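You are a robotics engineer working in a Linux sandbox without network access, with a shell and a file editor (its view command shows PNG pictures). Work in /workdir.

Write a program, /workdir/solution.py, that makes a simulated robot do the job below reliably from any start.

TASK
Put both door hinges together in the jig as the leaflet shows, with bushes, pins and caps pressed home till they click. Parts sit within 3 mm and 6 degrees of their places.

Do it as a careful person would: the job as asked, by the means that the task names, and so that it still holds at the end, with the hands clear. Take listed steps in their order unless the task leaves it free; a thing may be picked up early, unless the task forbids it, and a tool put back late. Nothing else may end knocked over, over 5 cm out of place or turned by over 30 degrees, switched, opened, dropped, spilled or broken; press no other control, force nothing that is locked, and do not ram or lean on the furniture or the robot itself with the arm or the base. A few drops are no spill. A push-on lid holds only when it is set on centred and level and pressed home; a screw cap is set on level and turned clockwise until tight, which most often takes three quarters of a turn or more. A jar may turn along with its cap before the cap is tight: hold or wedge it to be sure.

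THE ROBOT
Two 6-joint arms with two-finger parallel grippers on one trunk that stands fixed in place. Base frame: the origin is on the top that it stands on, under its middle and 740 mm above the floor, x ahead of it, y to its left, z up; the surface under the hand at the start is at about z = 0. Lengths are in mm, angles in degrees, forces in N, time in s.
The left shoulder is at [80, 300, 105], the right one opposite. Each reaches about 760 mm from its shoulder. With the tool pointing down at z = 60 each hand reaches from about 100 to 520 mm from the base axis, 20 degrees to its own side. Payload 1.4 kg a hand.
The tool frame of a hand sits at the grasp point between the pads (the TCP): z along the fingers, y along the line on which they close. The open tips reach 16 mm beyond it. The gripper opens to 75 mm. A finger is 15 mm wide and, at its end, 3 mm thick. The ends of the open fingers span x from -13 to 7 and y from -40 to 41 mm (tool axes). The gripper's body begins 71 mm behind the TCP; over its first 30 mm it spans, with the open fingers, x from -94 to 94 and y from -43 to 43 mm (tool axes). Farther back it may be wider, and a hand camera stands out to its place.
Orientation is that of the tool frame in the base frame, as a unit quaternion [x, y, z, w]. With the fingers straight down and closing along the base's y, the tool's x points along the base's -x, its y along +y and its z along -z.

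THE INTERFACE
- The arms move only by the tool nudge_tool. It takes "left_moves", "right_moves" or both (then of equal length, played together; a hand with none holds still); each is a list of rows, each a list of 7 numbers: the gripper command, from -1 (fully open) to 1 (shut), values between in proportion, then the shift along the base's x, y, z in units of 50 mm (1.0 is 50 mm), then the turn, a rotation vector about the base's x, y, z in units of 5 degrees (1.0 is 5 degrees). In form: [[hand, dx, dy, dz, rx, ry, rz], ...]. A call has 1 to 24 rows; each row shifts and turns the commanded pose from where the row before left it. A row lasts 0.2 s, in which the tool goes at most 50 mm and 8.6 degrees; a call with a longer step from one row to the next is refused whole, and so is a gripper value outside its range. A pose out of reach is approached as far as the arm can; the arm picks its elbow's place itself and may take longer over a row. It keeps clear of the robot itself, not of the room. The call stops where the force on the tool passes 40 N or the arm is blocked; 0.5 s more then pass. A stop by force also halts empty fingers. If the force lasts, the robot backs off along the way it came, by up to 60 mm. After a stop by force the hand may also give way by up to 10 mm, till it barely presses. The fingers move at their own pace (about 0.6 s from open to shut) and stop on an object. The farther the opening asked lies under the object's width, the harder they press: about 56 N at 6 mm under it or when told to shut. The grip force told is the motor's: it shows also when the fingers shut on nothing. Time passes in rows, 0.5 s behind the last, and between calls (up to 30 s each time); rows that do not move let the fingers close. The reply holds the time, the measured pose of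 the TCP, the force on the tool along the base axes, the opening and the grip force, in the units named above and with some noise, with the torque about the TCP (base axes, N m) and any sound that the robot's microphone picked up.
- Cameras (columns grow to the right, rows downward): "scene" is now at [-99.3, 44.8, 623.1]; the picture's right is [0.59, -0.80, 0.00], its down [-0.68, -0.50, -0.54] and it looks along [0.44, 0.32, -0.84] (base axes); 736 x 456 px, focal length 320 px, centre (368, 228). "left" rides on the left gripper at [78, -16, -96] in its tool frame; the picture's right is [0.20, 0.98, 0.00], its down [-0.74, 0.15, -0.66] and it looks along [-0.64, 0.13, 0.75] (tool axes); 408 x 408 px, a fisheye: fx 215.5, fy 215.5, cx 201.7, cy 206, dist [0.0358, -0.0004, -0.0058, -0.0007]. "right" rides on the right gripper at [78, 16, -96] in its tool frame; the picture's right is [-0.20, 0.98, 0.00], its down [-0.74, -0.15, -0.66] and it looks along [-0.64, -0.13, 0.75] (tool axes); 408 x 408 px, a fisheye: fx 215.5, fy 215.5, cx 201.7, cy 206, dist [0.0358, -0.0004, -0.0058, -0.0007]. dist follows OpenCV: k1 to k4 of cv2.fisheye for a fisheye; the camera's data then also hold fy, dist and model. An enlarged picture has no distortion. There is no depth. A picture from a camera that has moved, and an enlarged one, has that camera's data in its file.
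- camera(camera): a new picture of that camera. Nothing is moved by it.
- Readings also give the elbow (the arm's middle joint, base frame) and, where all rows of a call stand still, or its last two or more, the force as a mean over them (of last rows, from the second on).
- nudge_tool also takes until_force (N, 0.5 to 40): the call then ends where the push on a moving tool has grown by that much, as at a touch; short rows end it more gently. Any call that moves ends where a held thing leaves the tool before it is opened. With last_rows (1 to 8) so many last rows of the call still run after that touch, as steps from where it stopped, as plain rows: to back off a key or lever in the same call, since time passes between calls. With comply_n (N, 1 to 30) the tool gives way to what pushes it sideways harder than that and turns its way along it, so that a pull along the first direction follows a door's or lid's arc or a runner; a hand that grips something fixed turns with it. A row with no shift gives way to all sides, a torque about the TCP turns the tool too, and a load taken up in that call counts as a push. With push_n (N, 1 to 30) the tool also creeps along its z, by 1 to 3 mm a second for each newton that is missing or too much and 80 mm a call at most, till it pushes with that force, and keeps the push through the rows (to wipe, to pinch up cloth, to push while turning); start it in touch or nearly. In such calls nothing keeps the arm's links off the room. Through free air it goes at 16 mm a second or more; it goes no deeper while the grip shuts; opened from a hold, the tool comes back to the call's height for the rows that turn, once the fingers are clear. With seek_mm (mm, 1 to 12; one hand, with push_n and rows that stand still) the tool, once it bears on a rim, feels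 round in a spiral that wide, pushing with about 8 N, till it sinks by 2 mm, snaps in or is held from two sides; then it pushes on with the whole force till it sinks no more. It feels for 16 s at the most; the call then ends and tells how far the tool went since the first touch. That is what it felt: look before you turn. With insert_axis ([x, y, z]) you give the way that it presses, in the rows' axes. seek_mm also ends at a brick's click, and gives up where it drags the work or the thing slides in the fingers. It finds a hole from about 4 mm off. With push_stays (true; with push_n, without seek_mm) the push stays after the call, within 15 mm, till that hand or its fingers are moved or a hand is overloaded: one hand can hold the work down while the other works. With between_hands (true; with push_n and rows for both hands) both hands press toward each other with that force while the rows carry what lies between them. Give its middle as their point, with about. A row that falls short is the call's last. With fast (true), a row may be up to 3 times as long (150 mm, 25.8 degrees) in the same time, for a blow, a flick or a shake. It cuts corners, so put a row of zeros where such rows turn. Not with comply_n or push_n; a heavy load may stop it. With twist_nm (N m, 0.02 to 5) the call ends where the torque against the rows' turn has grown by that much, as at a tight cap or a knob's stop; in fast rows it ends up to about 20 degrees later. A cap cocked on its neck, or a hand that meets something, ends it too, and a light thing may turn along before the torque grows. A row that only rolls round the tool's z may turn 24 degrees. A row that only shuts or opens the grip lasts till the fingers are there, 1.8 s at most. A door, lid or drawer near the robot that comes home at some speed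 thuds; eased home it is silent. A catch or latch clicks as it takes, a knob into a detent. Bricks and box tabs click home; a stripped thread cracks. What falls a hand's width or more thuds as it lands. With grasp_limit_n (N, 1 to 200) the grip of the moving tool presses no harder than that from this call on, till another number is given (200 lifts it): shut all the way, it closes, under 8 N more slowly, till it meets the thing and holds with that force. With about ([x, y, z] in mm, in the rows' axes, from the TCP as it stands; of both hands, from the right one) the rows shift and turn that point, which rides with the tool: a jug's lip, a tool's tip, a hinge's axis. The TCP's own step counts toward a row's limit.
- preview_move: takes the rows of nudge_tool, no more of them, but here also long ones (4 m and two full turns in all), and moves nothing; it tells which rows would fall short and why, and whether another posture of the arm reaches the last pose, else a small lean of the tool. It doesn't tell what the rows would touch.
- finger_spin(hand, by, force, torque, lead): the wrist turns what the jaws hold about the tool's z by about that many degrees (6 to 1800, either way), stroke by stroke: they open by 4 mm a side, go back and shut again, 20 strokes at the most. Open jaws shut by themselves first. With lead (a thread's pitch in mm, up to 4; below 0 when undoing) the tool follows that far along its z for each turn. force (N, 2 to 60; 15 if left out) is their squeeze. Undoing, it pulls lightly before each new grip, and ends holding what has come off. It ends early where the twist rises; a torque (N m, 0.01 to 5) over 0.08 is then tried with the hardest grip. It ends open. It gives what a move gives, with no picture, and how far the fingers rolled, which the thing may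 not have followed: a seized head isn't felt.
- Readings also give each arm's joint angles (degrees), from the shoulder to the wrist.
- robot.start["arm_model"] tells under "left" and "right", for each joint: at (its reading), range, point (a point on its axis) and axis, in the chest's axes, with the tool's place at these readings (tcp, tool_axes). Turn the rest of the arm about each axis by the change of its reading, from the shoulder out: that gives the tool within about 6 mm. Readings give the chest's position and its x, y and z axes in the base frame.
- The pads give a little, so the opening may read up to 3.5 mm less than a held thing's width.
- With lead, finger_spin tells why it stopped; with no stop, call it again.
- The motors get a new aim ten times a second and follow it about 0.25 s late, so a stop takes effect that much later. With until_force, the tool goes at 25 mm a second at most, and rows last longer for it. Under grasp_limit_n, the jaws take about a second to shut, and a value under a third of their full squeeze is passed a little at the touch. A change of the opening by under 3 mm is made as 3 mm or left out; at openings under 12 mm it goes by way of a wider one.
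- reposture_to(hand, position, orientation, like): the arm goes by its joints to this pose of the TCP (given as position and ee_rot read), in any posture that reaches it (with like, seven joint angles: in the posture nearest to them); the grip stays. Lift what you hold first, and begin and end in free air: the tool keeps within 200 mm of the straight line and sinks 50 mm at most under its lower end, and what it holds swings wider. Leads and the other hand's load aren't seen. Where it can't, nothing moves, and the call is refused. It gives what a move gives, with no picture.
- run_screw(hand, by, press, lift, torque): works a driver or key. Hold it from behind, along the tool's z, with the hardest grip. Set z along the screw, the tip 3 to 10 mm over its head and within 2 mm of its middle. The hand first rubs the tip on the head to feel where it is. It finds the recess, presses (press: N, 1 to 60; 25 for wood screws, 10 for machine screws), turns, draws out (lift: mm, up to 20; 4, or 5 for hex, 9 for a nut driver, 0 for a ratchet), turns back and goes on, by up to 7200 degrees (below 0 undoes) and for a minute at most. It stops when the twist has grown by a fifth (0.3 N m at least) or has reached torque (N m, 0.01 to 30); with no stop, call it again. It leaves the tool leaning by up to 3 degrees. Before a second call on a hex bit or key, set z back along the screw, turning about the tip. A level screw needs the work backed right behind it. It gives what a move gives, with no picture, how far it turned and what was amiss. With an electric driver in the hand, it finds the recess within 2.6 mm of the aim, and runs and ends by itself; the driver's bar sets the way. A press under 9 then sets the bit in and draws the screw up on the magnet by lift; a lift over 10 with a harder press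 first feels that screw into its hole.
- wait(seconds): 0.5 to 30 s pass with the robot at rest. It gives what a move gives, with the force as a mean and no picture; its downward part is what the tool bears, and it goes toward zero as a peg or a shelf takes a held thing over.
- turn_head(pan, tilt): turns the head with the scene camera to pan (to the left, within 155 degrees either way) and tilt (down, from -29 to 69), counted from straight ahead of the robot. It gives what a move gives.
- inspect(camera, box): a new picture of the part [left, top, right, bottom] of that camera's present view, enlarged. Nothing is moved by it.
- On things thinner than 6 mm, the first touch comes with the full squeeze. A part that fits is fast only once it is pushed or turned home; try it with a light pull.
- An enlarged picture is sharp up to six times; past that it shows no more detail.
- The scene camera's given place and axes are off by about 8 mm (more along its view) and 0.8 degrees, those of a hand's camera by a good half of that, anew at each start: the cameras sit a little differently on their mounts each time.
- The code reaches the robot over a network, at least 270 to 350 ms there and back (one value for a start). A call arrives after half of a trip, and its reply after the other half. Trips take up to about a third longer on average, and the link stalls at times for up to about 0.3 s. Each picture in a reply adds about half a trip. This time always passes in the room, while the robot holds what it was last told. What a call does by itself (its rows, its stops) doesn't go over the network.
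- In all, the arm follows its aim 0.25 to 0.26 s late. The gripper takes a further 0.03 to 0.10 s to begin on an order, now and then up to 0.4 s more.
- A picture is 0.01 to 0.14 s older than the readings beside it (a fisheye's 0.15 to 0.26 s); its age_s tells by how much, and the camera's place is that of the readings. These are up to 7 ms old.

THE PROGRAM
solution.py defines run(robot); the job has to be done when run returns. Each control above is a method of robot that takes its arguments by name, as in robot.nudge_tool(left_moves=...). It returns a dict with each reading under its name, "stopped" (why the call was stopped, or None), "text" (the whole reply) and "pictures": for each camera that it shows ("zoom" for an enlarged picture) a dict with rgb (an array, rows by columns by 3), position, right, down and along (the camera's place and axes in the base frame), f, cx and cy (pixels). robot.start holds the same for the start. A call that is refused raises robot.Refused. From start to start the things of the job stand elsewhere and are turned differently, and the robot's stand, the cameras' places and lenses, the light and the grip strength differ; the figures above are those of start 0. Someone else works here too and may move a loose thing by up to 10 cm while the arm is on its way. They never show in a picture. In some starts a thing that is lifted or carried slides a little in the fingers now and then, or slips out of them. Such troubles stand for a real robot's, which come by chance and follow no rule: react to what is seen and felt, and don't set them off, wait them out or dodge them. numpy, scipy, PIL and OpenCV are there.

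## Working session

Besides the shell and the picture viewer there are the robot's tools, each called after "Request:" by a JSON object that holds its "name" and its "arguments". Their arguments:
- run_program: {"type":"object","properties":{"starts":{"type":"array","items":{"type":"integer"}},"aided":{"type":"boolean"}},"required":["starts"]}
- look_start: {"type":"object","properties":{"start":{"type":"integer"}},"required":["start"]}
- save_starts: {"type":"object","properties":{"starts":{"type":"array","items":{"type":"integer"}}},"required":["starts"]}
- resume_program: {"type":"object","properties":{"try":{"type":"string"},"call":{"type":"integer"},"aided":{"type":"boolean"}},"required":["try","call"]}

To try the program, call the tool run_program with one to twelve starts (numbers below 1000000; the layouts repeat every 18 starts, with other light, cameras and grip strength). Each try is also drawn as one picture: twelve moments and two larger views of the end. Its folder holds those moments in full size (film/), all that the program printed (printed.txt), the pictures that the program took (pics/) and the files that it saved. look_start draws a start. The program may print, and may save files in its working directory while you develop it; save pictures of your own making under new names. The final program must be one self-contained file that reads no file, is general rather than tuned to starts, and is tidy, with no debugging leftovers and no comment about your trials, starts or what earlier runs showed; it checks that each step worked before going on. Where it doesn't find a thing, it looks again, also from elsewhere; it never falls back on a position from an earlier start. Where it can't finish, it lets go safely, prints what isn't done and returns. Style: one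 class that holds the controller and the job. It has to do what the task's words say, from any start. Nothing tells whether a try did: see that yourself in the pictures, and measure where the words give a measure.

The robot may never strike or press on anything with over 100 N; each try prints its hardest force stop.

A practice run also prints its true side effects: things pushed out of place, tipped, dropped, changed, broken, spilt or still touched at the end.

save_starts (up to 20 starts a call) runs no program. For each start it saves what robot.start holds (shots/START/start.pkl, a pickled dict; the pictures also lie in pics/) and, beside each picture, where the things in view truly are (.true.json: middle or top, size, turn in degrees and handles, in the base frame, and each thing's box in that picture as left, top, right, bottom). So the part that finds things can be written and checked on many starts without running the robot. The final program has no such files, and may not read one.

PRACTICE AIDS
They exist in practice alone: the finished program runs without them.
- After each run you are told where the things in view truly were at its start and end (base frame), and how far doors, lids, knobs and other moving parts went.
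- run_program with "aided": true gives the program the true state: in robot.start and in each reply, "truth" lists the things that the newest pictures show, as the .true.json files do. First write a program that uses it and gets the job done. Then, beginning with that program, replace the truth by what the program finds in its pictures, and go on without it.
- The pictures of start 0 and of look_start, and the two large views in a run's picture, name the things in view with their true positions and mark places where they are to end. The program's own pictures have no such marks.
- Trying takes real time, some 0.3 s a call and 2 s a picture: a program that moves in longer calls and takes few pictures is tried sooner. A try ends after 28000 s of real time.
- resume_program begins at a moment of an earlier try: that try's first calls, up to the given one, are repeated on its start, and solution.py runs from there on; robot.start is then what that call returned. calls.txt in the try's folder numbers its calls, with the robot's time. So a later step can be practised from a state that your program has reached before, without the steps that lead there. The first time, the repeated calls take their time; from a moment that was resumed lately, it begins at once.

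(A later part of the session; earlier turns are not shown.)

View /workdir/view/m0.png

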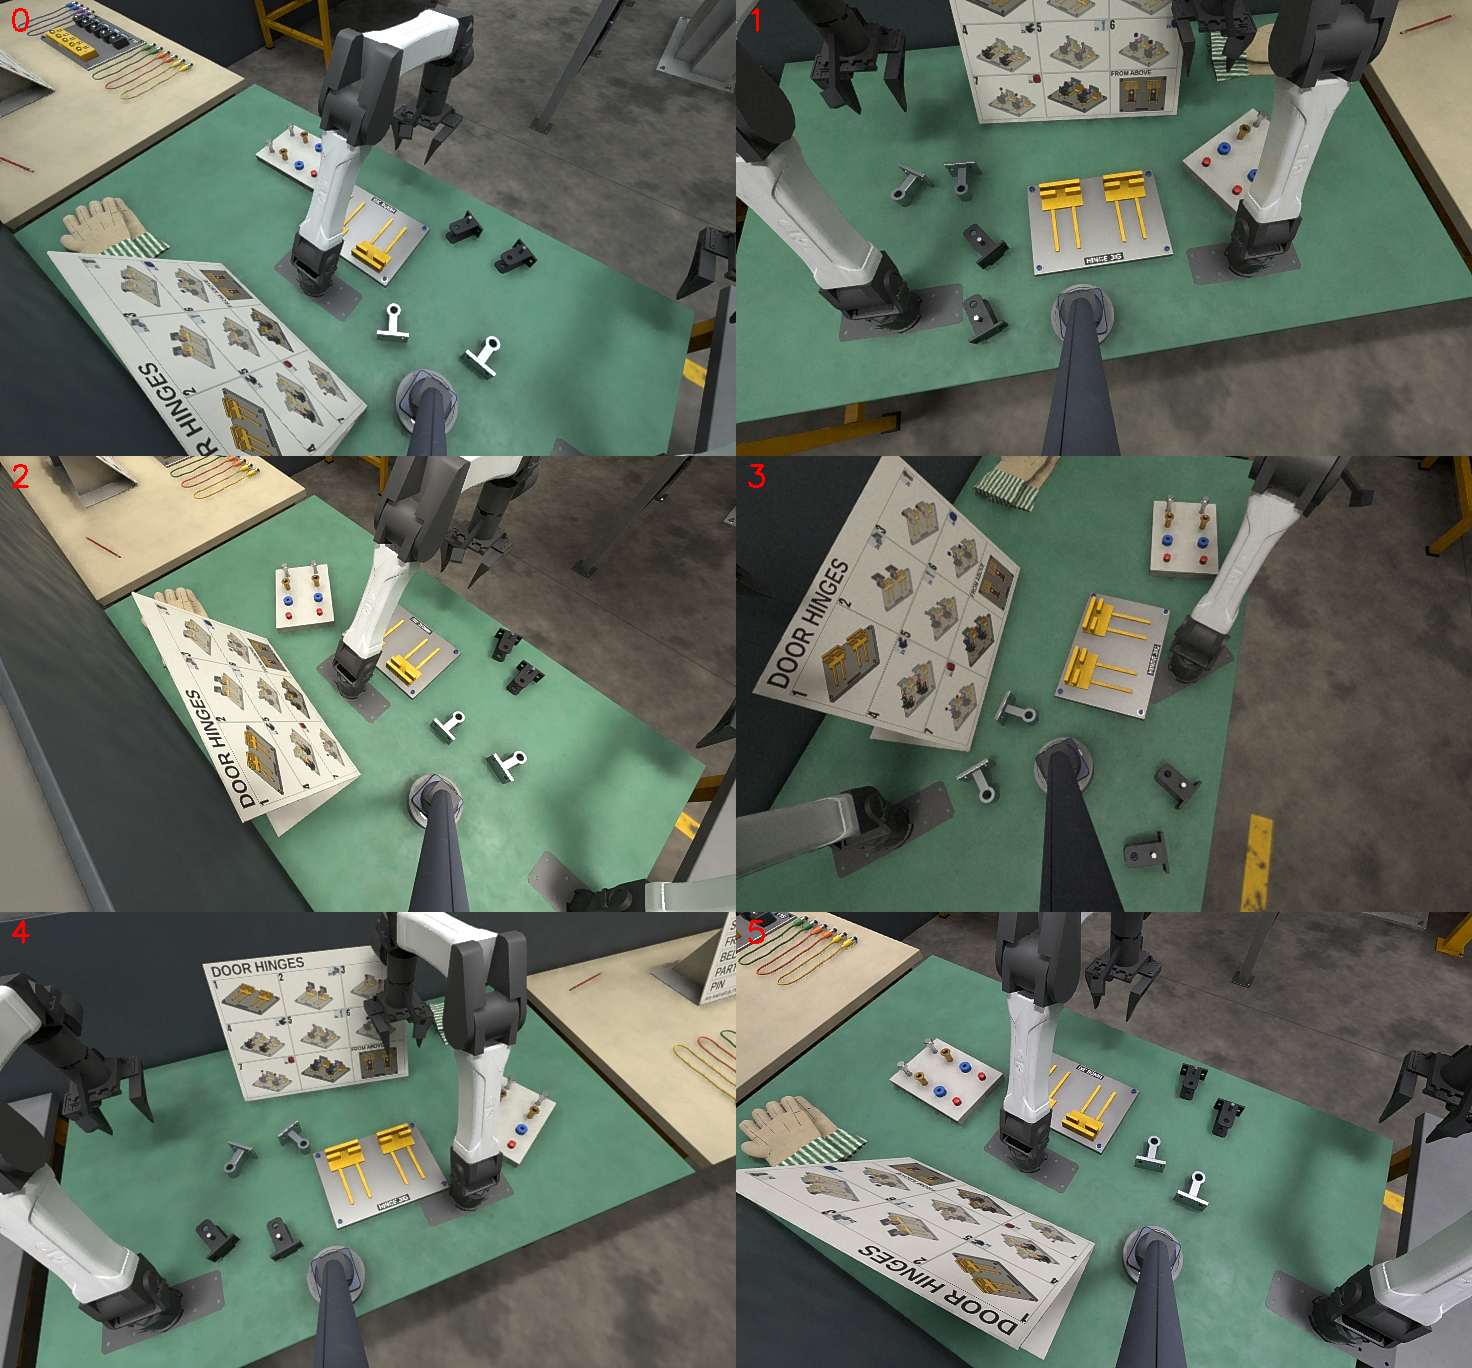

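View /workdir/view/m1.png

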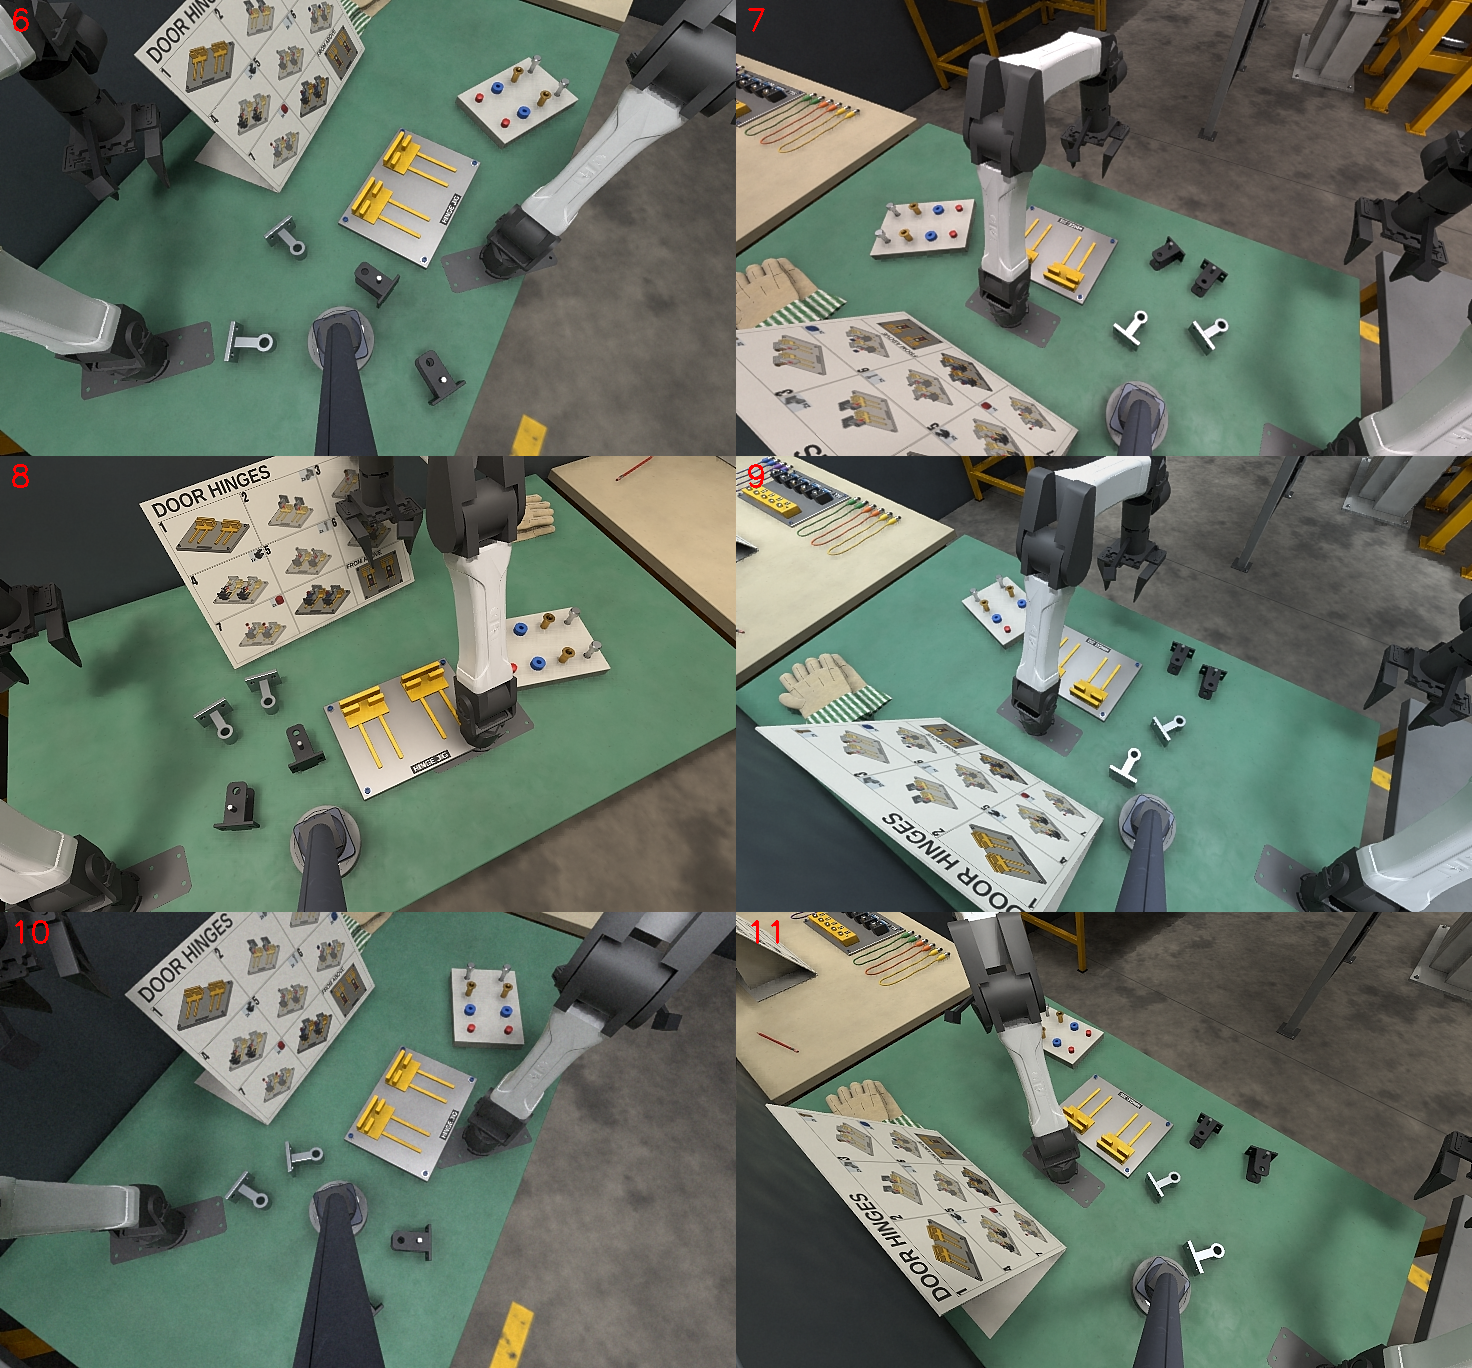

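View /workdir/view/m2.png

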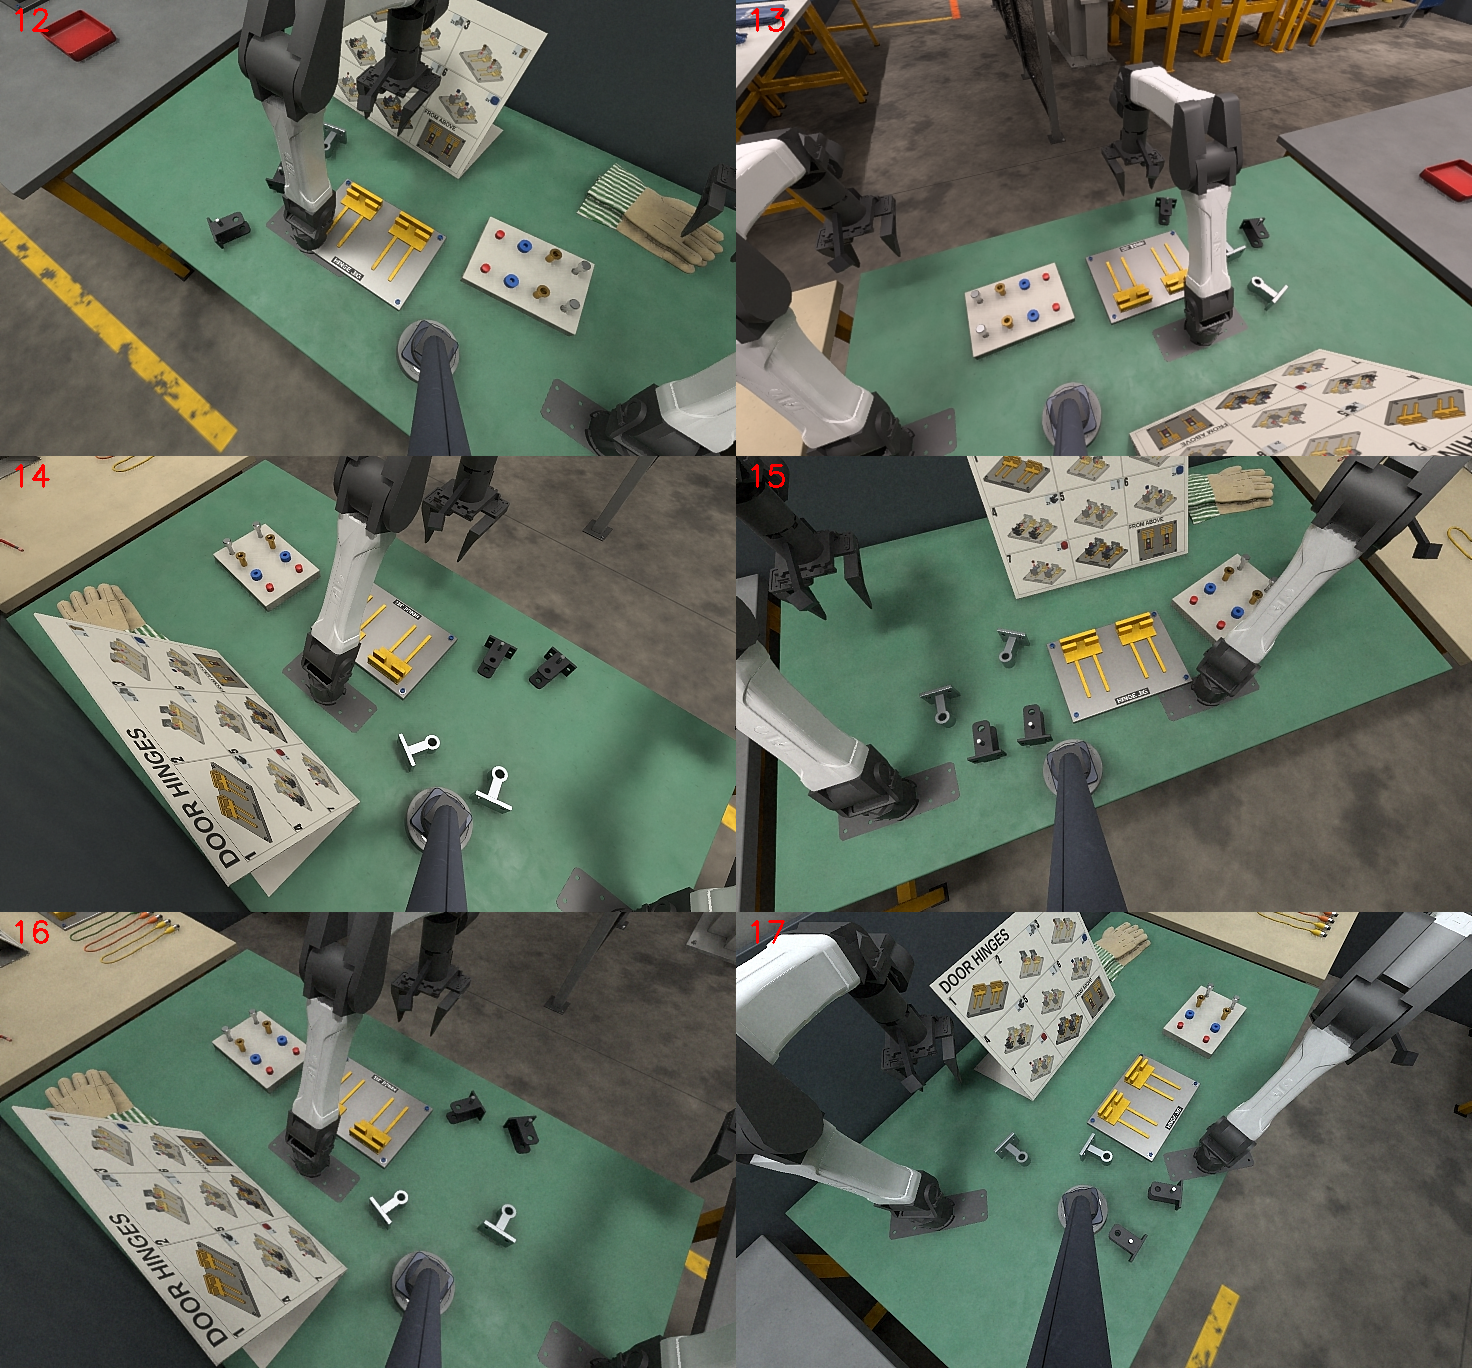

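```bash
cd /workdir; cat > solution.py <<'E'
import numpy as np
def run(robot):
    print(robot.start.get('truth'))
    print([m for m in dir(robot) if not m.startswith('_')])
    r=robot.nudge_tool(right_moves=[[-1,-0.3,-1,0.3,0,0,0]]*6)
    print(r['text']); print(r.keys(), r['pictures'].keys())
    r=robot.turn_head(pan=-8,tilt=42)
    print(r['text'])
    r=robot.camera(camera='scene')
    print(r['text'])
    p=r['pictures']['scene']
    def pr(P):
        d=np.array(P)-p['position']
        return np.array([p['cx']+p['f']*d@p['right']/(d@p['along']),p['cy']+p['f']*d@p['down']/(d@p['along'])])
    c=pr([510,-56,133])
    print(c)
    r=robot.inspect(camera='scene',box=[int(c[0]-130),int(c[1]-90),int(c[0]+130),int(c[1]+90)])
    print(r['text'])
    for j in (-1,0,1):
        for i in (-1,0,1):
            q=c+[i*68,j*44+8]
            r=robot.inspect(camera='scene',box=[int(q[0]-48),int(q[1]-32),int(q[0]+48),int(q[1]+32)])
    print({k:v for k,v in r['pictures']['zoom'].items() if k!='rgb'}, r['pictures']['zoom']['rgb'].shape)
E
```

```text
(no output)
```

Request:
{"name": "run_program", "arguments": {"starts": [1], "aided": true}}

```text
start 1: the program crashed; ended at 0 s after 1 calls; force stops 0; side effects: none; picture: runs/003_start1/film.png
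truly, at the start (base frame, mm): body leaf middle [286.0, 191.0, 22.0], turned -93.0 degrees; forked door leaf middle [26.0, 162.0, 33.0], turned -68.0 degrees; stop roller middle [210.0, -361.0, 28.0], turned 120.0 degrees; body leaf middle [289.0, 295.0, 22.0], turned -125.0 degrees; forked door leaf middle [152.0, 156.0, 33.0], turned -55.0 degrees; stop roller middle [279.0, -320.0, 28.0], turned 120.0 degrees; hinge bush middle [235.0, -404.0, 36.0], turned 120.0 degrees; hinge pin middle [260.0, -447.0, 32.0], turned 120.0 degrees; roller cap middle [185.0, -317.0, 29.0], turned 120.0 degrees; hinge bush middle [304.0, -364.0, 36.0], turned 120.0 degrees; hinge pin middle [329.0, -407.0, 32.0], turned 120.0 degrees; roller cap middle [254.0, -277.0, 29.0], turned 120.0 degrees; hinge parts board middle [257.0, -362.0, 15.0], turned -60.0 degrees; leaflet middle [510.0, -56.0, 133.0], turned -95.0 degrees; work gloves middle [549.0, -512.0, 13.0], turned -98.0 degrees
truly, at the end (base frame, mm): body leaf middle [286.0, 191.0, 22.0], turned -93.0 degrees; forked door leaf middle [26.0, 162.0, 33.0], turned -68.0 degrees; stop roller middle [210.0, -361.0, 28.0], turned 120.0 degrees; body leaf middle [289.0, 295.0, 22.0], turned -125.0 degrees; forked door leaf middle [152.0, 156.0, 33.0], turned -55.0 degrees; stop roller middle [279.0, -320.0, 28.0], turned 120.0 degrees; hinge bush middle [235.0, -404.0, 36.0], turned 120.0 degrees; hinge pin middle [260.0, -447.0, 32.0], turned 120.0 degrees; roller cap middle [185.0, -317.0, 29.0], turned 120.0 degrees; hinge bush middle [304.0, -364.0, 36.0], turned 120.0 degrees; hinge pin middle [329.0, -407.0, 32.0], turned 120.0 degrees; roller cap middle [254.0, -277.0, 29.0], turned 120.0 degrees; hinge parts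 board middle [257.0, -362.0, 15.0], turned -60.0 degrees; leaflet middle [510.0, -56.0, 133.0], turned -95.0 degrees; work gloves middle [549.0, -512.0, 13.0], turned -98.0 degrees
8.0, 64.0, 65.0], 'yaw': -68.0, 'tilt': 0, 'foot_top_z': [0.0, 65.0]}, {'name': 'stop roller', 'centre': [210.0, -361.0, 28.0], 'size': [24.0, 24.0, 12.0], 'yaw': 120.0, 'tilt': 0, 'foot_top_z': [22.0, 34.0]}, {'name': 'body leaf', 'centre': [289.0, 295.0, 22.0], 'size': [58.0, 65.0, 44.0], 'yaw': -125.0, 'tilt': 0, 'foot_top_z': [0.0, 44.0]}, {'name': 'forked door leaf', 'centre': [152.0, 156.0, 33.0], 'size': [58.0, 64.0, 65.0], 'yaw': -55.0, 'tilt': 0, 'foot_top_z': [0.0, 65.0]}, {'name': 'stop roller', 'centre': [279.0, -320.0, 28.0], 'size': [24.0, 24.0, 12.0], 'yaw': 120.0, 'tilt': 0, 'foot_top_z': [22.0, 34.0]}, {'name': 'hinge bush', 'centre': [235.0, -404.0, 36.0], 'size': [22.0, 22.0, 28.0], 'yaw': 120.0, 'tilt': 0, 'foot_top_z': [22.0, 51.0]}, {'name': 'hinge pin', 'centre': [260.0, -447.0, 32.0], 'size': [18.0, 18.0, 54.0], 'yaw': 120.0, 'tilt': 0, 'foot_top_z': [5.0, 59.0]}, {'name': 'roller cap', 'centre': [185.0, -317.0, 29.0], 'size': [16.0, 16.0, 13.0], 'yaw': 120.0, 'tilt': 0, 'foot_top_z': [22.0, 35.0]}, {'name': 'hinge bush', 'centre': [304.0, -364.0, 36.0], 'size': [22.0, 22.0, 28.0], 'yaw': 120.0, 'tilt': 0, 'foot_top_z': [22.0, 51.0]}, {'name': 'hinge pin', 'centre': [329.0, -407.0, 32.0], 'size': [18.0, 18.0, 54.0], 'yaw': 120.0, 'tilt': 0, 'foot_top_z': [5.0, 59.0]}, {'name': 'roller cap', 'centre': [254.0, -277.0, 29.0], 'size': [16.0, 16.0, 13.0], 'yaw': 120.0, 'tilt': 0, 'foot_top_z': [22.0, 35.0]}, {'name': 'hinge parts board', 'centre': [257.0, -362.0, 15.0], 'size': [210.0, 150.0, 30.0], 'yaw': -60.0, 'tilt': 0, 'foot_top_z': [0.0, 30.0]}, {'name': 'leaflet', 'centre':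 [510.0, -56.0, 133.0], 'size': [420.0, 193.0, 265.0], 'yaw': -95.0, 'tilt': 0, 'foot_top_z': [0.0, 265.0]}, {'name': 'work gloves', 'centre': [549.0, -512.0, 13.0], 'size': [270.0, 161.0, 26.0], 'yaw': -98.0, 'tilt': 0, 'foot_top_z': [0.0, 26.0]}]
['Refused', 'start']
Traceback (most recent call last):
  File "solution.py", line 5, in run
    r=robot.nudge_tool(right_moves=[[-1,-0.3,-1,0.3,0,0,0]]*6)
Refused: row 1 steps farther than a row can; nothing moved
```

```bash
cd /workdir; sed -i 's/\[\[-1,-0.3,-1,0.3,0,0,0\]\]\*6/[[-1,-0.2,-0.8,0.2,0,0,0]]*7/; /truth/d' solution.py
```

```text
(no output)
```

Request:
{"name": "run_program", "arguments": {"starts": [1], "aided": true}}

```text
start 1: the program ran to its end; ended at 10 s after 13 calls; force stops 0; side effects: none; picture: runs/004_start1/film.png
truly, at the start (base frame, mm): body leaf middle [286.0, 191.0, 22.0], turned -93.0 degrees; forked door leaf middle [26.0, 162.0, 33.0], turned -68.0 degrees; stop roller middle [210.0, -361.0, 28.0], turned 120.0 degrees; body leaf middle [289.0, 295.0, 22.0], turned -125.0 degrees; forked door leaf middle [152.0, 156.0, 33.0], turned -55.0 degrees; stop roller middle [279.0, -320.0, 28.0], turned 120.0 degrees; hinge bush middle [235.0, -404.0, 36.0], turned 120.0 degrees; hinge pin middle [260.0, -447.0, 32.0], turned 120.0 degrees; roller cap middle [185.0, -317.0, 29.0], turned 120.0 degrees; hinge bush middle [304.0, -364.0, 36.0], turned 120.0 degrees; hinge pin middle [329.0, -407.0, 32.0], turned 120.0 degrees; roller cap middle [254.0, -277.0, 29.0], turned 120.0 degrees; hinge parts board middle [257.0, -362.0, 15.0], turned -60.0 degrees; leaflet middle [510.0, -56.0, 133.0], turned -95.0 degrees; work gloves middle [549.0, -512.0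, 13.0], turned -98.0 degrees
truly, at the end (base frame, mm): body leaf middle [286.0, 191.0, 22.0], turned -93.0 degrees; stop roller middle [210.0, -361.0, 28.0], turned 120.0 degrees; body leaf middle [289.0, 295.0, 22.0], turned -125.0 degrees; forked door leaf middle [152.0, 156.0, 33.0], turned -55.0 degrees; stop roller middle [279.0, -320.0, 28.0], turned 120.0 degrees; hinge bush middle [235.0, -404.0, 36.0], turned 120.0 degrees; hinge pin middle [260.0, -447.0, 32.0], turned 120.0 degrees; roller cap middle [185.0, -317.0, 29.0], turned 120.0 degrees; hinge bush middle [304.0, -364.0, 36.0], turned 120.0 degrees; hinge pin middle [329.0, -407.0, 32.0], turned 120.0 degrees; roller cap middle [254.0, -277.0, 29.0], turned 120.0 degrees; hinge parts board middle [257.0, -362.0, 15.0], turned -60.0 degrees; work gloves middle [549.0, -512.0, 13.0], turned -98.0 degrees; leaflet middle [510.0, -56.0, 133.0], turned -95.0 degrees
1.5
left_position: [393.8, 295.5, 128.2]
left_ee_rot: [-0.002, 1.0, -0.004, -0.016]
left_ft_force: [0.7, 0.0, 0.3]
left_moment: [0.01, -0.01, 0.0]
left_gripper_width: 75.0
left_grip_force: 0.0
left_joint angles: [0.5, 25.6, 0.0, 72.7, 83.5, 89.6, 0.7]
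left_elbow: [193.9, 299.2, 342.9]
right_position: [367.0, -413.9, 149.2]
right_ee_rot: [0.004, 1.0, 0.008, -0.014]
right_ft_force: [0.0, -0.4, -1.1]
right_moment: [-0.02, -0.03, -0.02]
right_gripper_width: 75.0
right_grip_force: 0.1
right_joint angles: [-18.1, 24.2, 0.0, 70.0, 87.7, 89.7, -17.7]
right_elbow: [181.9, -339.9, 346.2]
right hand out of reach, approached as far as the arm can: row 4 (row 4: joint 4 at its end (1 is at the shoulder); short by 45.0 mm and 0.0 degrees)
right joints allow a turn about the tool's z of: [140.0, -100.0]
chest position: [-0.0, 0.1, 104.8]
chest axes: [[1.0, 0.0, 0.0], [0.0, 1.0, 0.0], [0.0, 0.0, 1.0]]
head pan, tilt: [-9.1, 67.3]
dict_keys(['stopped', 'text', 'clock', 'left_position', 'left_ee_rot', 'left_ft_force', 'left_moment', 'left_gripper_width', 'left_grip_force', 'left_joint angles', 'left_elbow', 'right_position', 'right_ee_rot', 'right_ft_force', 'right_moment', 'right_gripper_width', 'right_grip_force', 'right_joint angles', 'right_elbow', 'right hand out of reach, approached as far as the arm can', "right joints allow a turn about the tool's z of", 'chest position', 'chest axes', 'head pan, tilt', 'truth', 'pictures']) dict_keys([])
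clock: 3.2
left_position: [393.8, 295.5, 128.2]
left_ee_rot: [-0.002, 1.0, -0.004, -0.016]
left_ft_force: [0.3, 0.4, -0.2]
left_moment: [-0.02, 0.0, 0.03]
left_gripper_width: 75.0
left_grip_force: 0.0
left_joint angles: [0.5, 25.6, 0.0, 72.7, 83.5, 89.6, 0.7]
left_elbow: [193.9, 299.2, 342.9]
right_position: [367.1, -413.9, 149.3]
right_ee_rot: [0.004, 1.0, 0.008, -0.014]
right_ft_force: [-1.1, -0.3, -1.6]
right_moment: [-0.02, -0.03, -0.05]
right_gripper_width: 75.0
right_grip_force: 0.1
right_joint angles: [-18.1, 24.2, 0.0, 70.0, 87.7, 89.7, -17.7]
right_elbow: [181.9, -339.9, 346.2]
chest position: [-0.0, 0.1, 104.8]
chest axes: [[1.0, 0.0, 0.0], [0.0, 1.0, 0.0], [0.0, 0.0, 1.0]]
head pan, tilt: [-8.1, 42.0]
taken
[350.25917369 224.68100319]
2.53 times; it has an f, cx and cy of its own
{'position': array([-69.5, -12.9, 645.3]), 'right': array([-0.1409, -0.99  ,  0.    ]), 'down': array([-0.6625,  0.0943, -0.7431]), 'along': array([ 0.7357, -0.1047, -0.6692]), 'f': 2508.8, 'cx': 11.8, 'cy': -114.0, 'age_s': 0.09} (456, 736, 3)
```

```bash
cd /workdir; ls runs/004_start1 runs/004_start1/pics; cat runs/004_start1/calls.txt; python3 -c "
import cv2,glob,numpy as np
f=sorted(glob.glob('runs/004_start1/pics/*zoom.png'))
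print(f)
im=[cv2.imread(x) for x in f[1:]]
cv2.imwrite('view/a.png',np.vstack([np.hstack(im[0:2]),np.hstack(im[2:4])]))
cv2.imwrite('view/b.png',np.vstack([np.hstack(im[4:6]),np.hstack(im[6:8])]))
cv2.imwrite('view/c.png',np.hstack([im[8],cv2.imread(f[0])]))
"
```

```text
runs/004_start1:
calls.txt
film
film.png
pics
printed.txt
solution.py

runs/004_start1/pics:
000_left.json
000_left.png
000_right.json
000_right.png
000_scene.json
000_scene.png
003_scene.json
003_scene.png
004_zoom.json
004_zoom.png
005_zoom.json
005_zoom.png
006_zoom.json
006_zoom.png
007_zoom.json
007_zoom.png
008_zoom.json
008_zoom.png
009_zoom.json
009_zoom.png
010_zoom.json
010_zoom.png
011_zoom.json
011_zoom.png
012_zoom.json
012_zoom.png
014_zoom.json
014_zoom.png
1 1.5 s nudge_tool
2 3.2 s turn_head
3 3.6 s camera
4 4.1 s inspect
5 4.7 s inspect
6 5.2 s inspect
7 5.9 s inspect
8 6.5 s inspect
9 7.0 s inspect
10 7.5 s inspect
11 8.1 s inspect
12 8.7 s inspect
13 9.3 s inspect
['runs/004_start1/pics/004_zoom.png', 'runs/004_start1/pics/005_zoom.png', 'runs/004_start1/pics/006_zoom.png', 'runs/004_start1/pics/007_zoom.png', 'runs/004_start1/pics/008_zoom.png', 'runs/004_start1/pics/009_zoom.png', 'runs/004_start1/pics/010_zoom.png', 'runs/004_start1/pics/011_zoom.png', 'runs/004_start1/pics/012_zoom.png', 'runs/004_start1/pics/014_zoom.png']
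```

View /workdir/view/a.png

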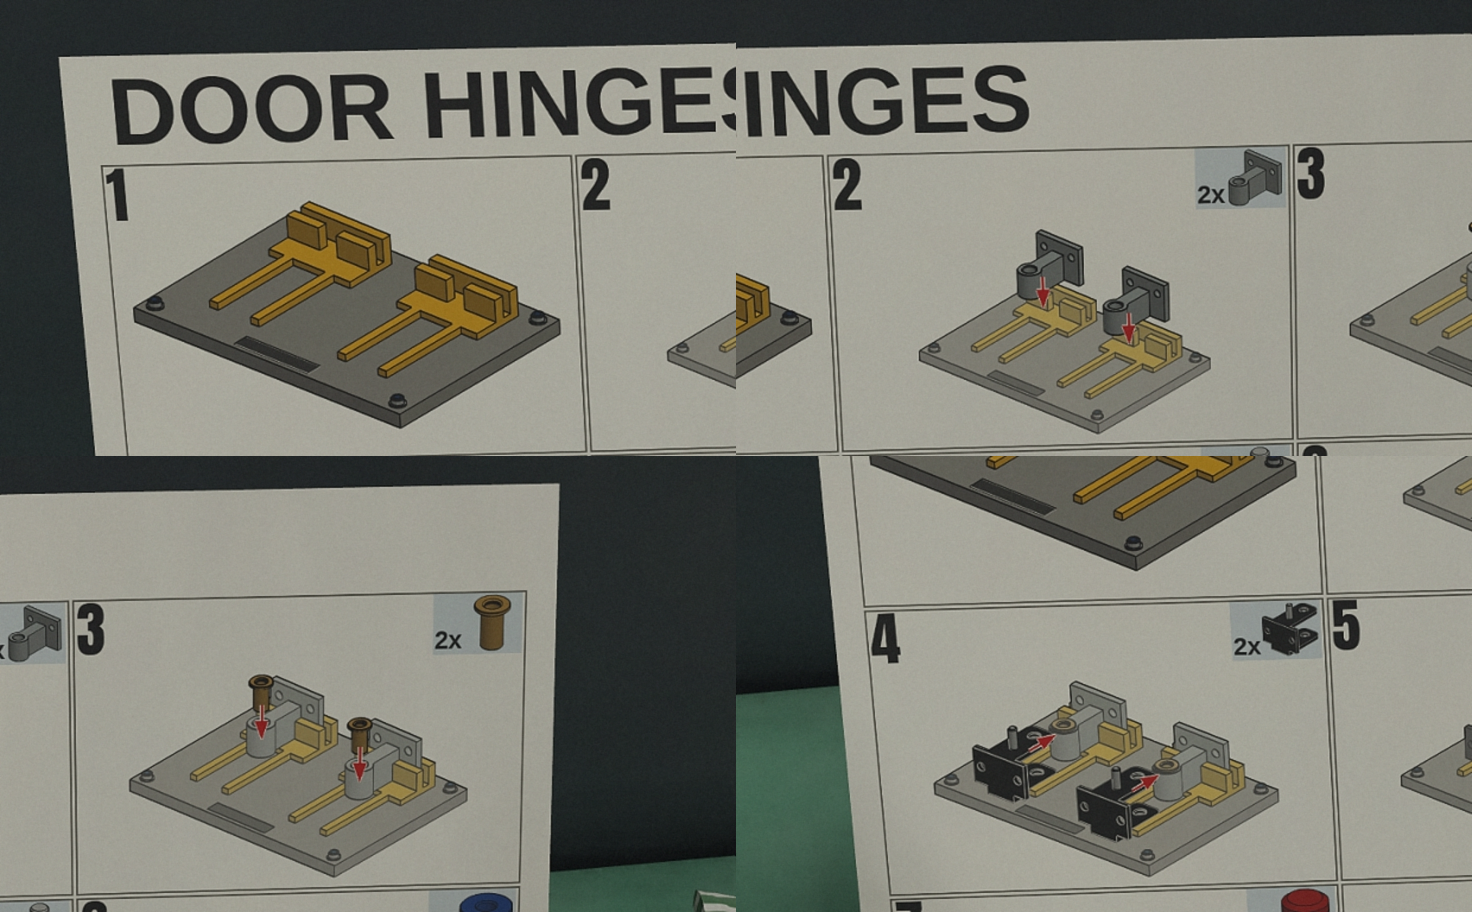

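View /workdir/view/b.png

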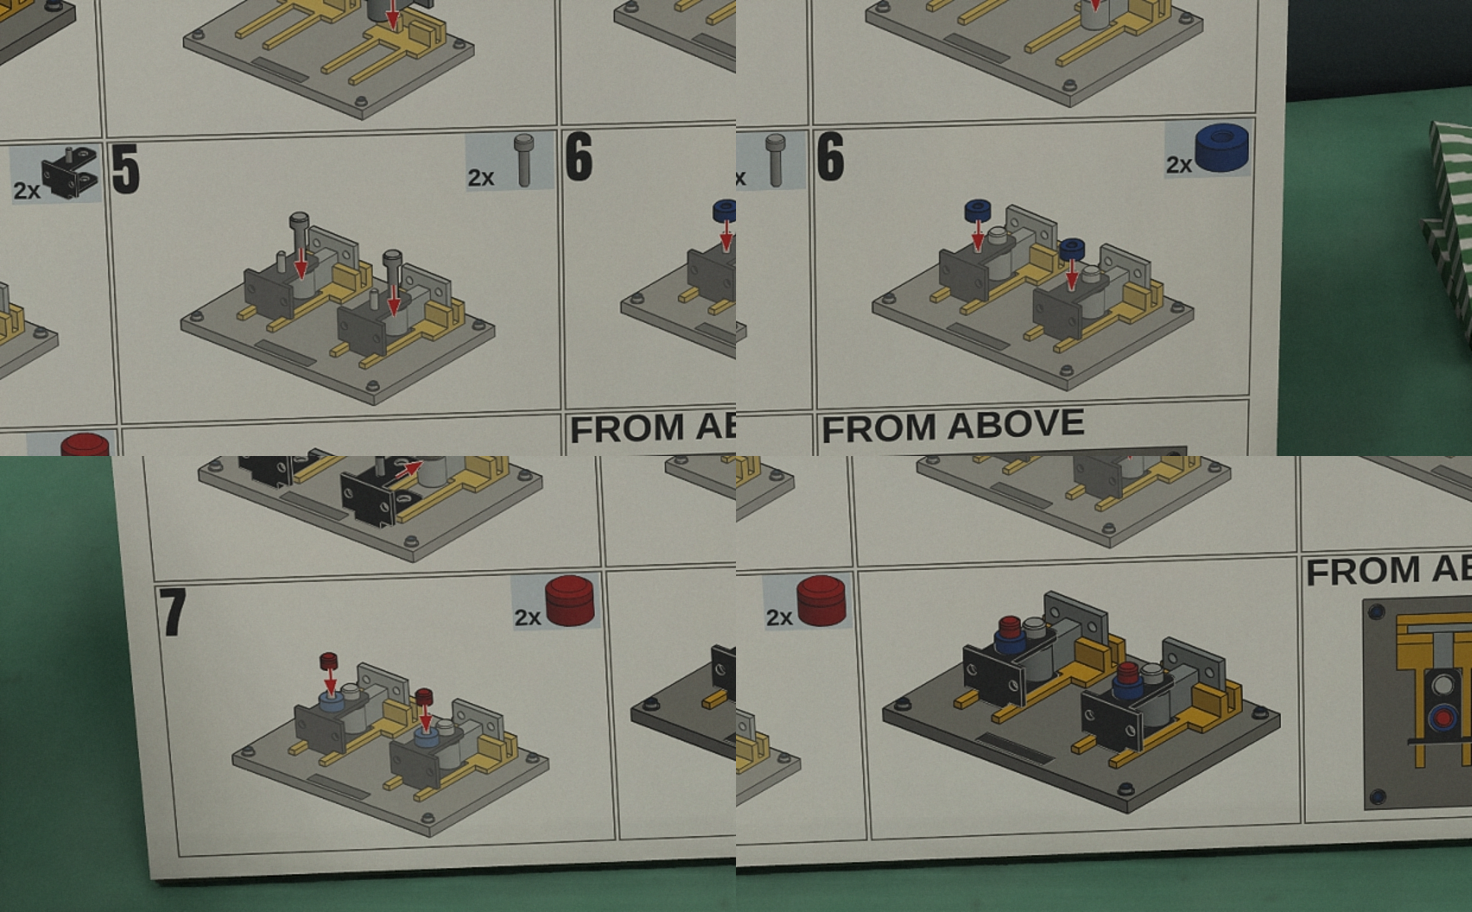

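View /workdir/view/c.png

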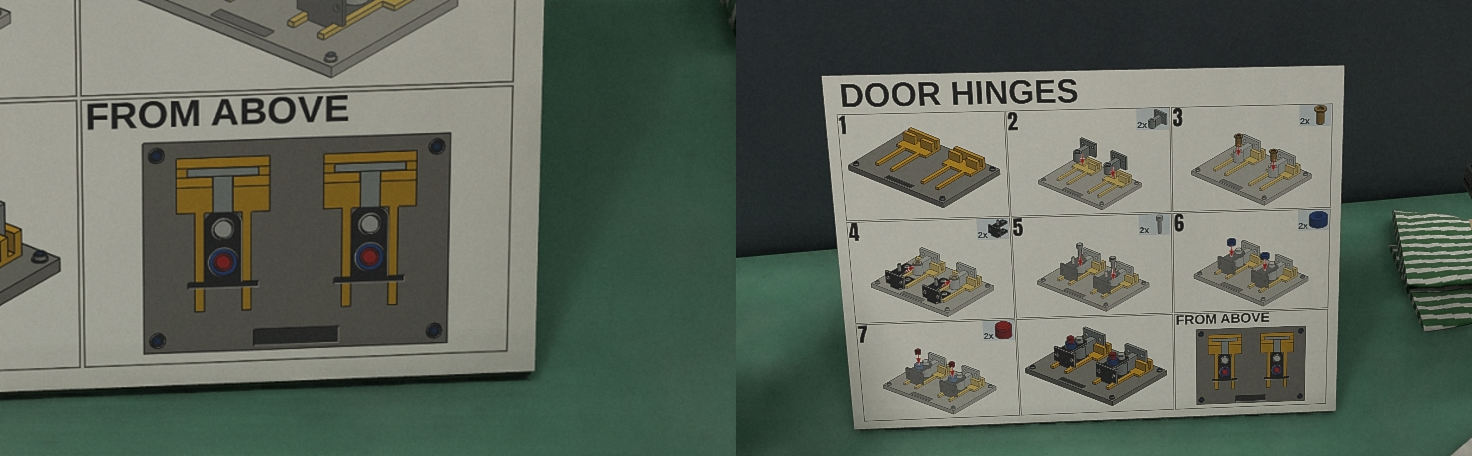

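```bash
cd /workdir; cat > solution.py <<'E'
import numpy as np
def run(robot):
    r=robot.start
    p=r['pictures']['scene']
    def pr(P):
        d=np.array(P)-p['position']
        return np.array([p['cx']+p['f']*d@p['right']/(d@p['along']),p['cy']+p['f']*d@p['down']/(d@p['along'])])
    def z(c,w=61):
        h=w*456/736
        return robot.inspect(camera='scene',box=[int(c[0]-w),int(c[1]-h),int(c[0]+w),int(c[1]+h)])
    z([365,222],90)
    z([330,212]);z([395,205])
    for t in r['truth']:
        if 'leaf' in t['name'] and 'leaflet'!=t['name']: z(pr(t['centre']))
    z([480,165])
    for c in ('left','right'):
        q=robot.inspect(camera=c,box=[100,120,300,260])
        print(q['text'],{k:v for k,v in q['pictures']['zoom'].items() if k!='rgb'}, q['pictures']['zoom']['rgb'].shape)
        q=robot.inspect(camera=c,box=[10,10,110,110])
        print(q['text'],{k:v for k,v in q['pictures']['zoom'].items() if k!='rgb'}, q['pictures']['zoom']['rgb'].shape)
    print(robot.preview_move(left_moves=[[-1,-4,0,0,0,0,0],[-1,0,0,2,0,0,0]]))
E
```

```text
(no output)
```

Request:
{"name": "run_program", "arguments": {"starts": [1], "aided": true}}

```text
start 1: the program ran to its end; ended at 7 s after 13 calls; force stops 0; side effects: none; picture: runs/005_start1/film.png
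truly, at the start (base frame, mm): body leaf middle [286.0, 191.0, 22.0], turned -93.0 degrees; forked door leaf middle [26.0, 162.0, 33.0], turned -68.0 degrees; stop roller middle [210.0, -361.0, 28.0], turned 120.0 degrees; body leaf middle [289.0, 295.0, 22.0], turned -125.0 degrees; forked door leaf middle [152.0, 156.0, 33.0], turned -55.0 degrees; stop roller middle [279.0, -320.0, 28.0], turned 120.0 degrees; hinge bush middle [235.0, -404.0, 36.0], turned 120.0 degrees; hinge pin middle [260.0, -447.0, 32.0], turned 120.0 degrees; roller cap middle [185.0, -317.0, 29.0], turned 120.0 degrees; hinge bush middle [304.0, -364.0, 36.0], turned 120.0 degrees; hinge pin middle [329.0, -407.0, 32.0], turned 120.0 degrees; roller cap middle [254.0, -277.0, 29.0], turned 120.0 degrees; hinge parts board middle [257.0, -362.0, 15.0], turned -60.0 degrees; leaflet middle [510.0, -56.0, 133.0], turned -95.0 degrees; work gloves middle [549.0, -512.0, 13.0], turned -98.0 degrees
truly, at the end (base frame, mm): body leaf middle [286.0, 191.0, 22.0], turned -93.0 degrees; forked door leaf middle [26.0, 162.0, 33.0], turned -68.0 degrees; stop roller middle [210.0, -361.0, 28.0], turned 120.0 degrees; body leaf middle [289.0, 295.0, 22.0], turned -125.0 degrees; forked door leaf middle [152.0, 156.0, 33.0], turned -55.0 degrees; stop roller middle [279.0, -320.0, 28.0], turned 120.0 degrees; hinge bush middle [235.0, -404.0, 36.0], turned 120.0 degrees; hinge pin middle [260.0, -447.0, 32.0], turned 120.0 degrees; roller cap middle [185.0, -317.0, 29.0], turned 120.0 degrees; hinge bush middle [304.0, -364.0, 36.0], turned 120.0 degrees; hinge pin middle [329.0, -407.0, 32.0], turned 120.0 degrees; roller cap middle [254.0, -277.0, 29.0], turned 120.0 degrees; hinge parts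 board middle [257.0, -362.0, 15.0], turned -60.0 degrees; leaflet middle [510.0, -56.0, 133.0], turned -95.0 degrees; work gloves middle [549.0, -512.0, 13.0], turned -98.0 degrees
degrees; no clear posture reaches the last pose from here; it does with the tool turned by [0.0, -30.0, 0.0] degrees about the base axes)', 'left hand would fall short': 'row 2 (row 2: joint 4 at its end (1 is at the shoulder); short by 67.0 mm and 0.0 degrees; no clear posture reaches the last pose from here; it does with the tool turned by [0.0, -30.0, 0.0] degrees about the base axes)', 'truth': [{'name': 'body leaf', 'centre': [286.0, 191.0, 22.0], 'size': [58.0, 65.0, 44.0], 'yaw': -93.0, 'tilt': 0, 'foot_top_z': [0.0, 44.0]}, {'name': 'forked door leaf', 'centre': [26.0, 162.0, 33.0], 'size': [58.0, 64.0, 65.0], 'yaw': -68.0, 'tilt': 0, 'foot_top_z': [0.0, 65.0]}, {'name': 'stop roller', 'centre': [210.0, -361.0, 28.0], 'size': [24.0, 24.0, 12.0], 'yaw': 120.0, 'tilt': 0, 'foot_top_z': [22.0, 34.0]}, {'name': 'body leaf', 'centre': [289.0, 295.0, 22.0], 'size': [58.0, 65.0, 44.0], 'yaw': -125.0, 'tilt': 0, 'foot_top_z': [0.0, 44.0]}, {'name': 'forked door leaf', 'centre': [152.0, 156.0, 33.0], 'size': [58.0, 64.0, 65.0], 'yaw': -55.0, 'tilt': 0, 'foot_top_z': [0.0, 65.0]}, {'name': 'stop roller', 'centre': [279.0, -320.0, 28.0], 'size': [24.0, 24.0, 12.0], 'yaw': 120.0, 'tilt': 0, 'foot_top_z': [22.0, 34.0]}, {'name': 'hinge bush', 'centre': [235.0, -404.0, 36.0], 'size': [22.0, 22.0, 28.0], 'yaw': 120.0, 'tilt': 0, 'foot_top_z': [22.0, 51.0]}, {'name': 'hinge pin', 'centre': [260.0, -447.0, 32.0], 'size': [18.0, 18.0, 54.0], 'yaw': 120.0, 'tilt': 0, 'foot_top_z': [5.0, 59.0]}, {'name': 'roller cap', 'centre': [185.0, -317.0, 29.0], 'size': [16.0, 16.0, 13.0], 'yaw': 120.0, 'tilt': 0, 'foot_top_z':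 [22.0, 35.0]}, {'name': 'hinge bush', 'centre': [304.0, -364.0, 36.0], 'size': [22.0, 22.0, 28.0], 'yaw': 120.0, 'tilt': 0, 'foot_top_z': [22.0, 51.0]}, {'name': 'hinge pin', 'centre': [329.0, -407.0, 32.0], 'size': [18.0, 18.0, 54.0], 'yaw': 120.0, 'tilt': 0, 'foot_top_z': [5.0, 59.0]}, {'name': 'roller cap', 'centre': [254.0, -277.0, 29.0], 'size': [16.0, 16.0, 13.0], 'yaw': 120.0, 'tilt': 0, 'foot_top_z': [22.0, 35.0]}, {'name': 'hinge parts board', 'centre': [257.0, -362.0, 15.0], 'size': [210.0, 150.0, 30.0], 'yaw': -60.0, 'tilt': 0, 'foot_top_z': [0.0, 30.0]}, {'name': 'leaflet', 'centre': [510.0, -56.0, 133.0], 'size': [420.0, 193.0, 265.0], 'yaw': -95.0, 'tilt': 0, 'foot_top_z': [0.0, 265.0]}, {'name': 'work gloves', 'centre': [549.0, -512.0, 13.0], 'size': [270.0, 161.0, 26.0], 'yaw': -98.0, 'tilt': 0, 'foot_top_z': [0.0, 26.0]}], 'pictures': {}}
```

```bash
cd /workdir; cut -c1-600 runs/005_start1/printed.txt; cat > mont.py <<'E'
import cv2,sys,numpy as np,glob
# mont.py out cols scale files...
out,cols,sc=sys.argv[1],int(sys.argv[2]),float(sys.argv[3])
fs=sys.argv[4:]
ims=[cv2.imread(f) for f in fs]
ims=[cv2.resize(i,None,fx=sc,fy=sc,interpolation=cv2.INTER_AREA if sc<1 else cv2.INTER_CUBIC) for i in ims]
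H=max(i.shape[0] for i in ims);W=max(i.shape[1] for i in ims)
rows=(len(ims)+cols-1)//cols
M=np.zeros((rows*H,cols*W,3),np.uint8)
for k,(i,f) in enumerate(zip(ims,fs)):
    cv2.putText(i,f.split('/')[-1][:-4],(4,14),0,0.45,(255,0,255),1)
    M[k//cols*H:k//cols*H+i.shape[0],k%cols*W:k%cols*W+i.shape[1]]=i
cv2.imwrite(out,M)
E
f=(runs/005_start1/pics/*zoom.png); python3 mont.py view/a.png 2 1 ${f[@]:0:4}; python3 mont.py view/b.png 2 1 ${f[@]:4:4}; python3 mont.py view/c.png 4 1 ${f[@]:8:4}
```

```text
1.81 times; it has an f, cx and cy of its own {'position': array([318.6, 279.9, 226.3]), 'right': array([-0.2068,  0.9784, -0.0012]), 'down': array([0.7583, 0.1611, 0.6317]), 'along': array([ 0.6182,  0.1298, -0.7752]), 'f': 389.7, 'cx': 207.8, 'cy': 238.4, 'age_s': 0.174} (408, 408, 3)
1.14 times; it has an f, cx and cy of its own {'position': array([318.6, 279.9, 226.3]), 'right': array([-0.2069,  0.9784, -0.0012]), 'down': array([0.7583, 0.1612, 0.6317]), 'along': array([ 0.6182,  0.1298, -0.7752]), 'f': 245.2, 'cx': 525.7, 'cy': 525.7, 'age_s': 0.177} (408, 408, 3)
1.81 times; it has an f, cx and cy of its own {'position': array([ 320.4, -279.1,  223.9]), 'right': array([0.204 , 0.979 , 0.0057]), 'down': array([ 0.7493, -0.1599,  0.6426]), 'along': array([ 0.6301, -0.1269, -0.7661]), 'f': 389.7, 'cx': 207.8, 'cy': 238.4, 'age_s': 0.213} (408, 408, 3)
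1.14 times; it has an f, cx and cy of its own {'position': array([ 320.4, -279.1,  223.9]), 'right': array([0.2041, 0.979 , 0.0057]), 'down': array([ 0.7493, -0.1599,  0.6426]), 'along': array([ 0.6301, -0.1269, -0.7661]), 'f': 245.2, 'cx': 525.7, 'cy': 525.7, 'age_s': 0.21} (408, 408, 3)
{'stopped': None, 'text': 'left hand would fall short: row 2 (row 2: joint 4 at its end (1 is at the shoulder); short by 67.0 mm and 0.0 degrees; no clear posture reaches the last pose from here; it does with the tool turned by [0.0, -30.0, 0.0] degrees about the base axes)', 'left hand would fall short': 'row 2 (row 2: joint 4 at its end (1 is at the shoulder); short by 67.0 mm and 0.0 degrees; no clear posture reaches the last pose from here; it does with the tool turned by [0.0, -30.0, 0.0] degrees about the base axes)', 'truth': [{'name': 'body leaf', 'centre': [286.0, 191.0, 22.0], 'size'
```

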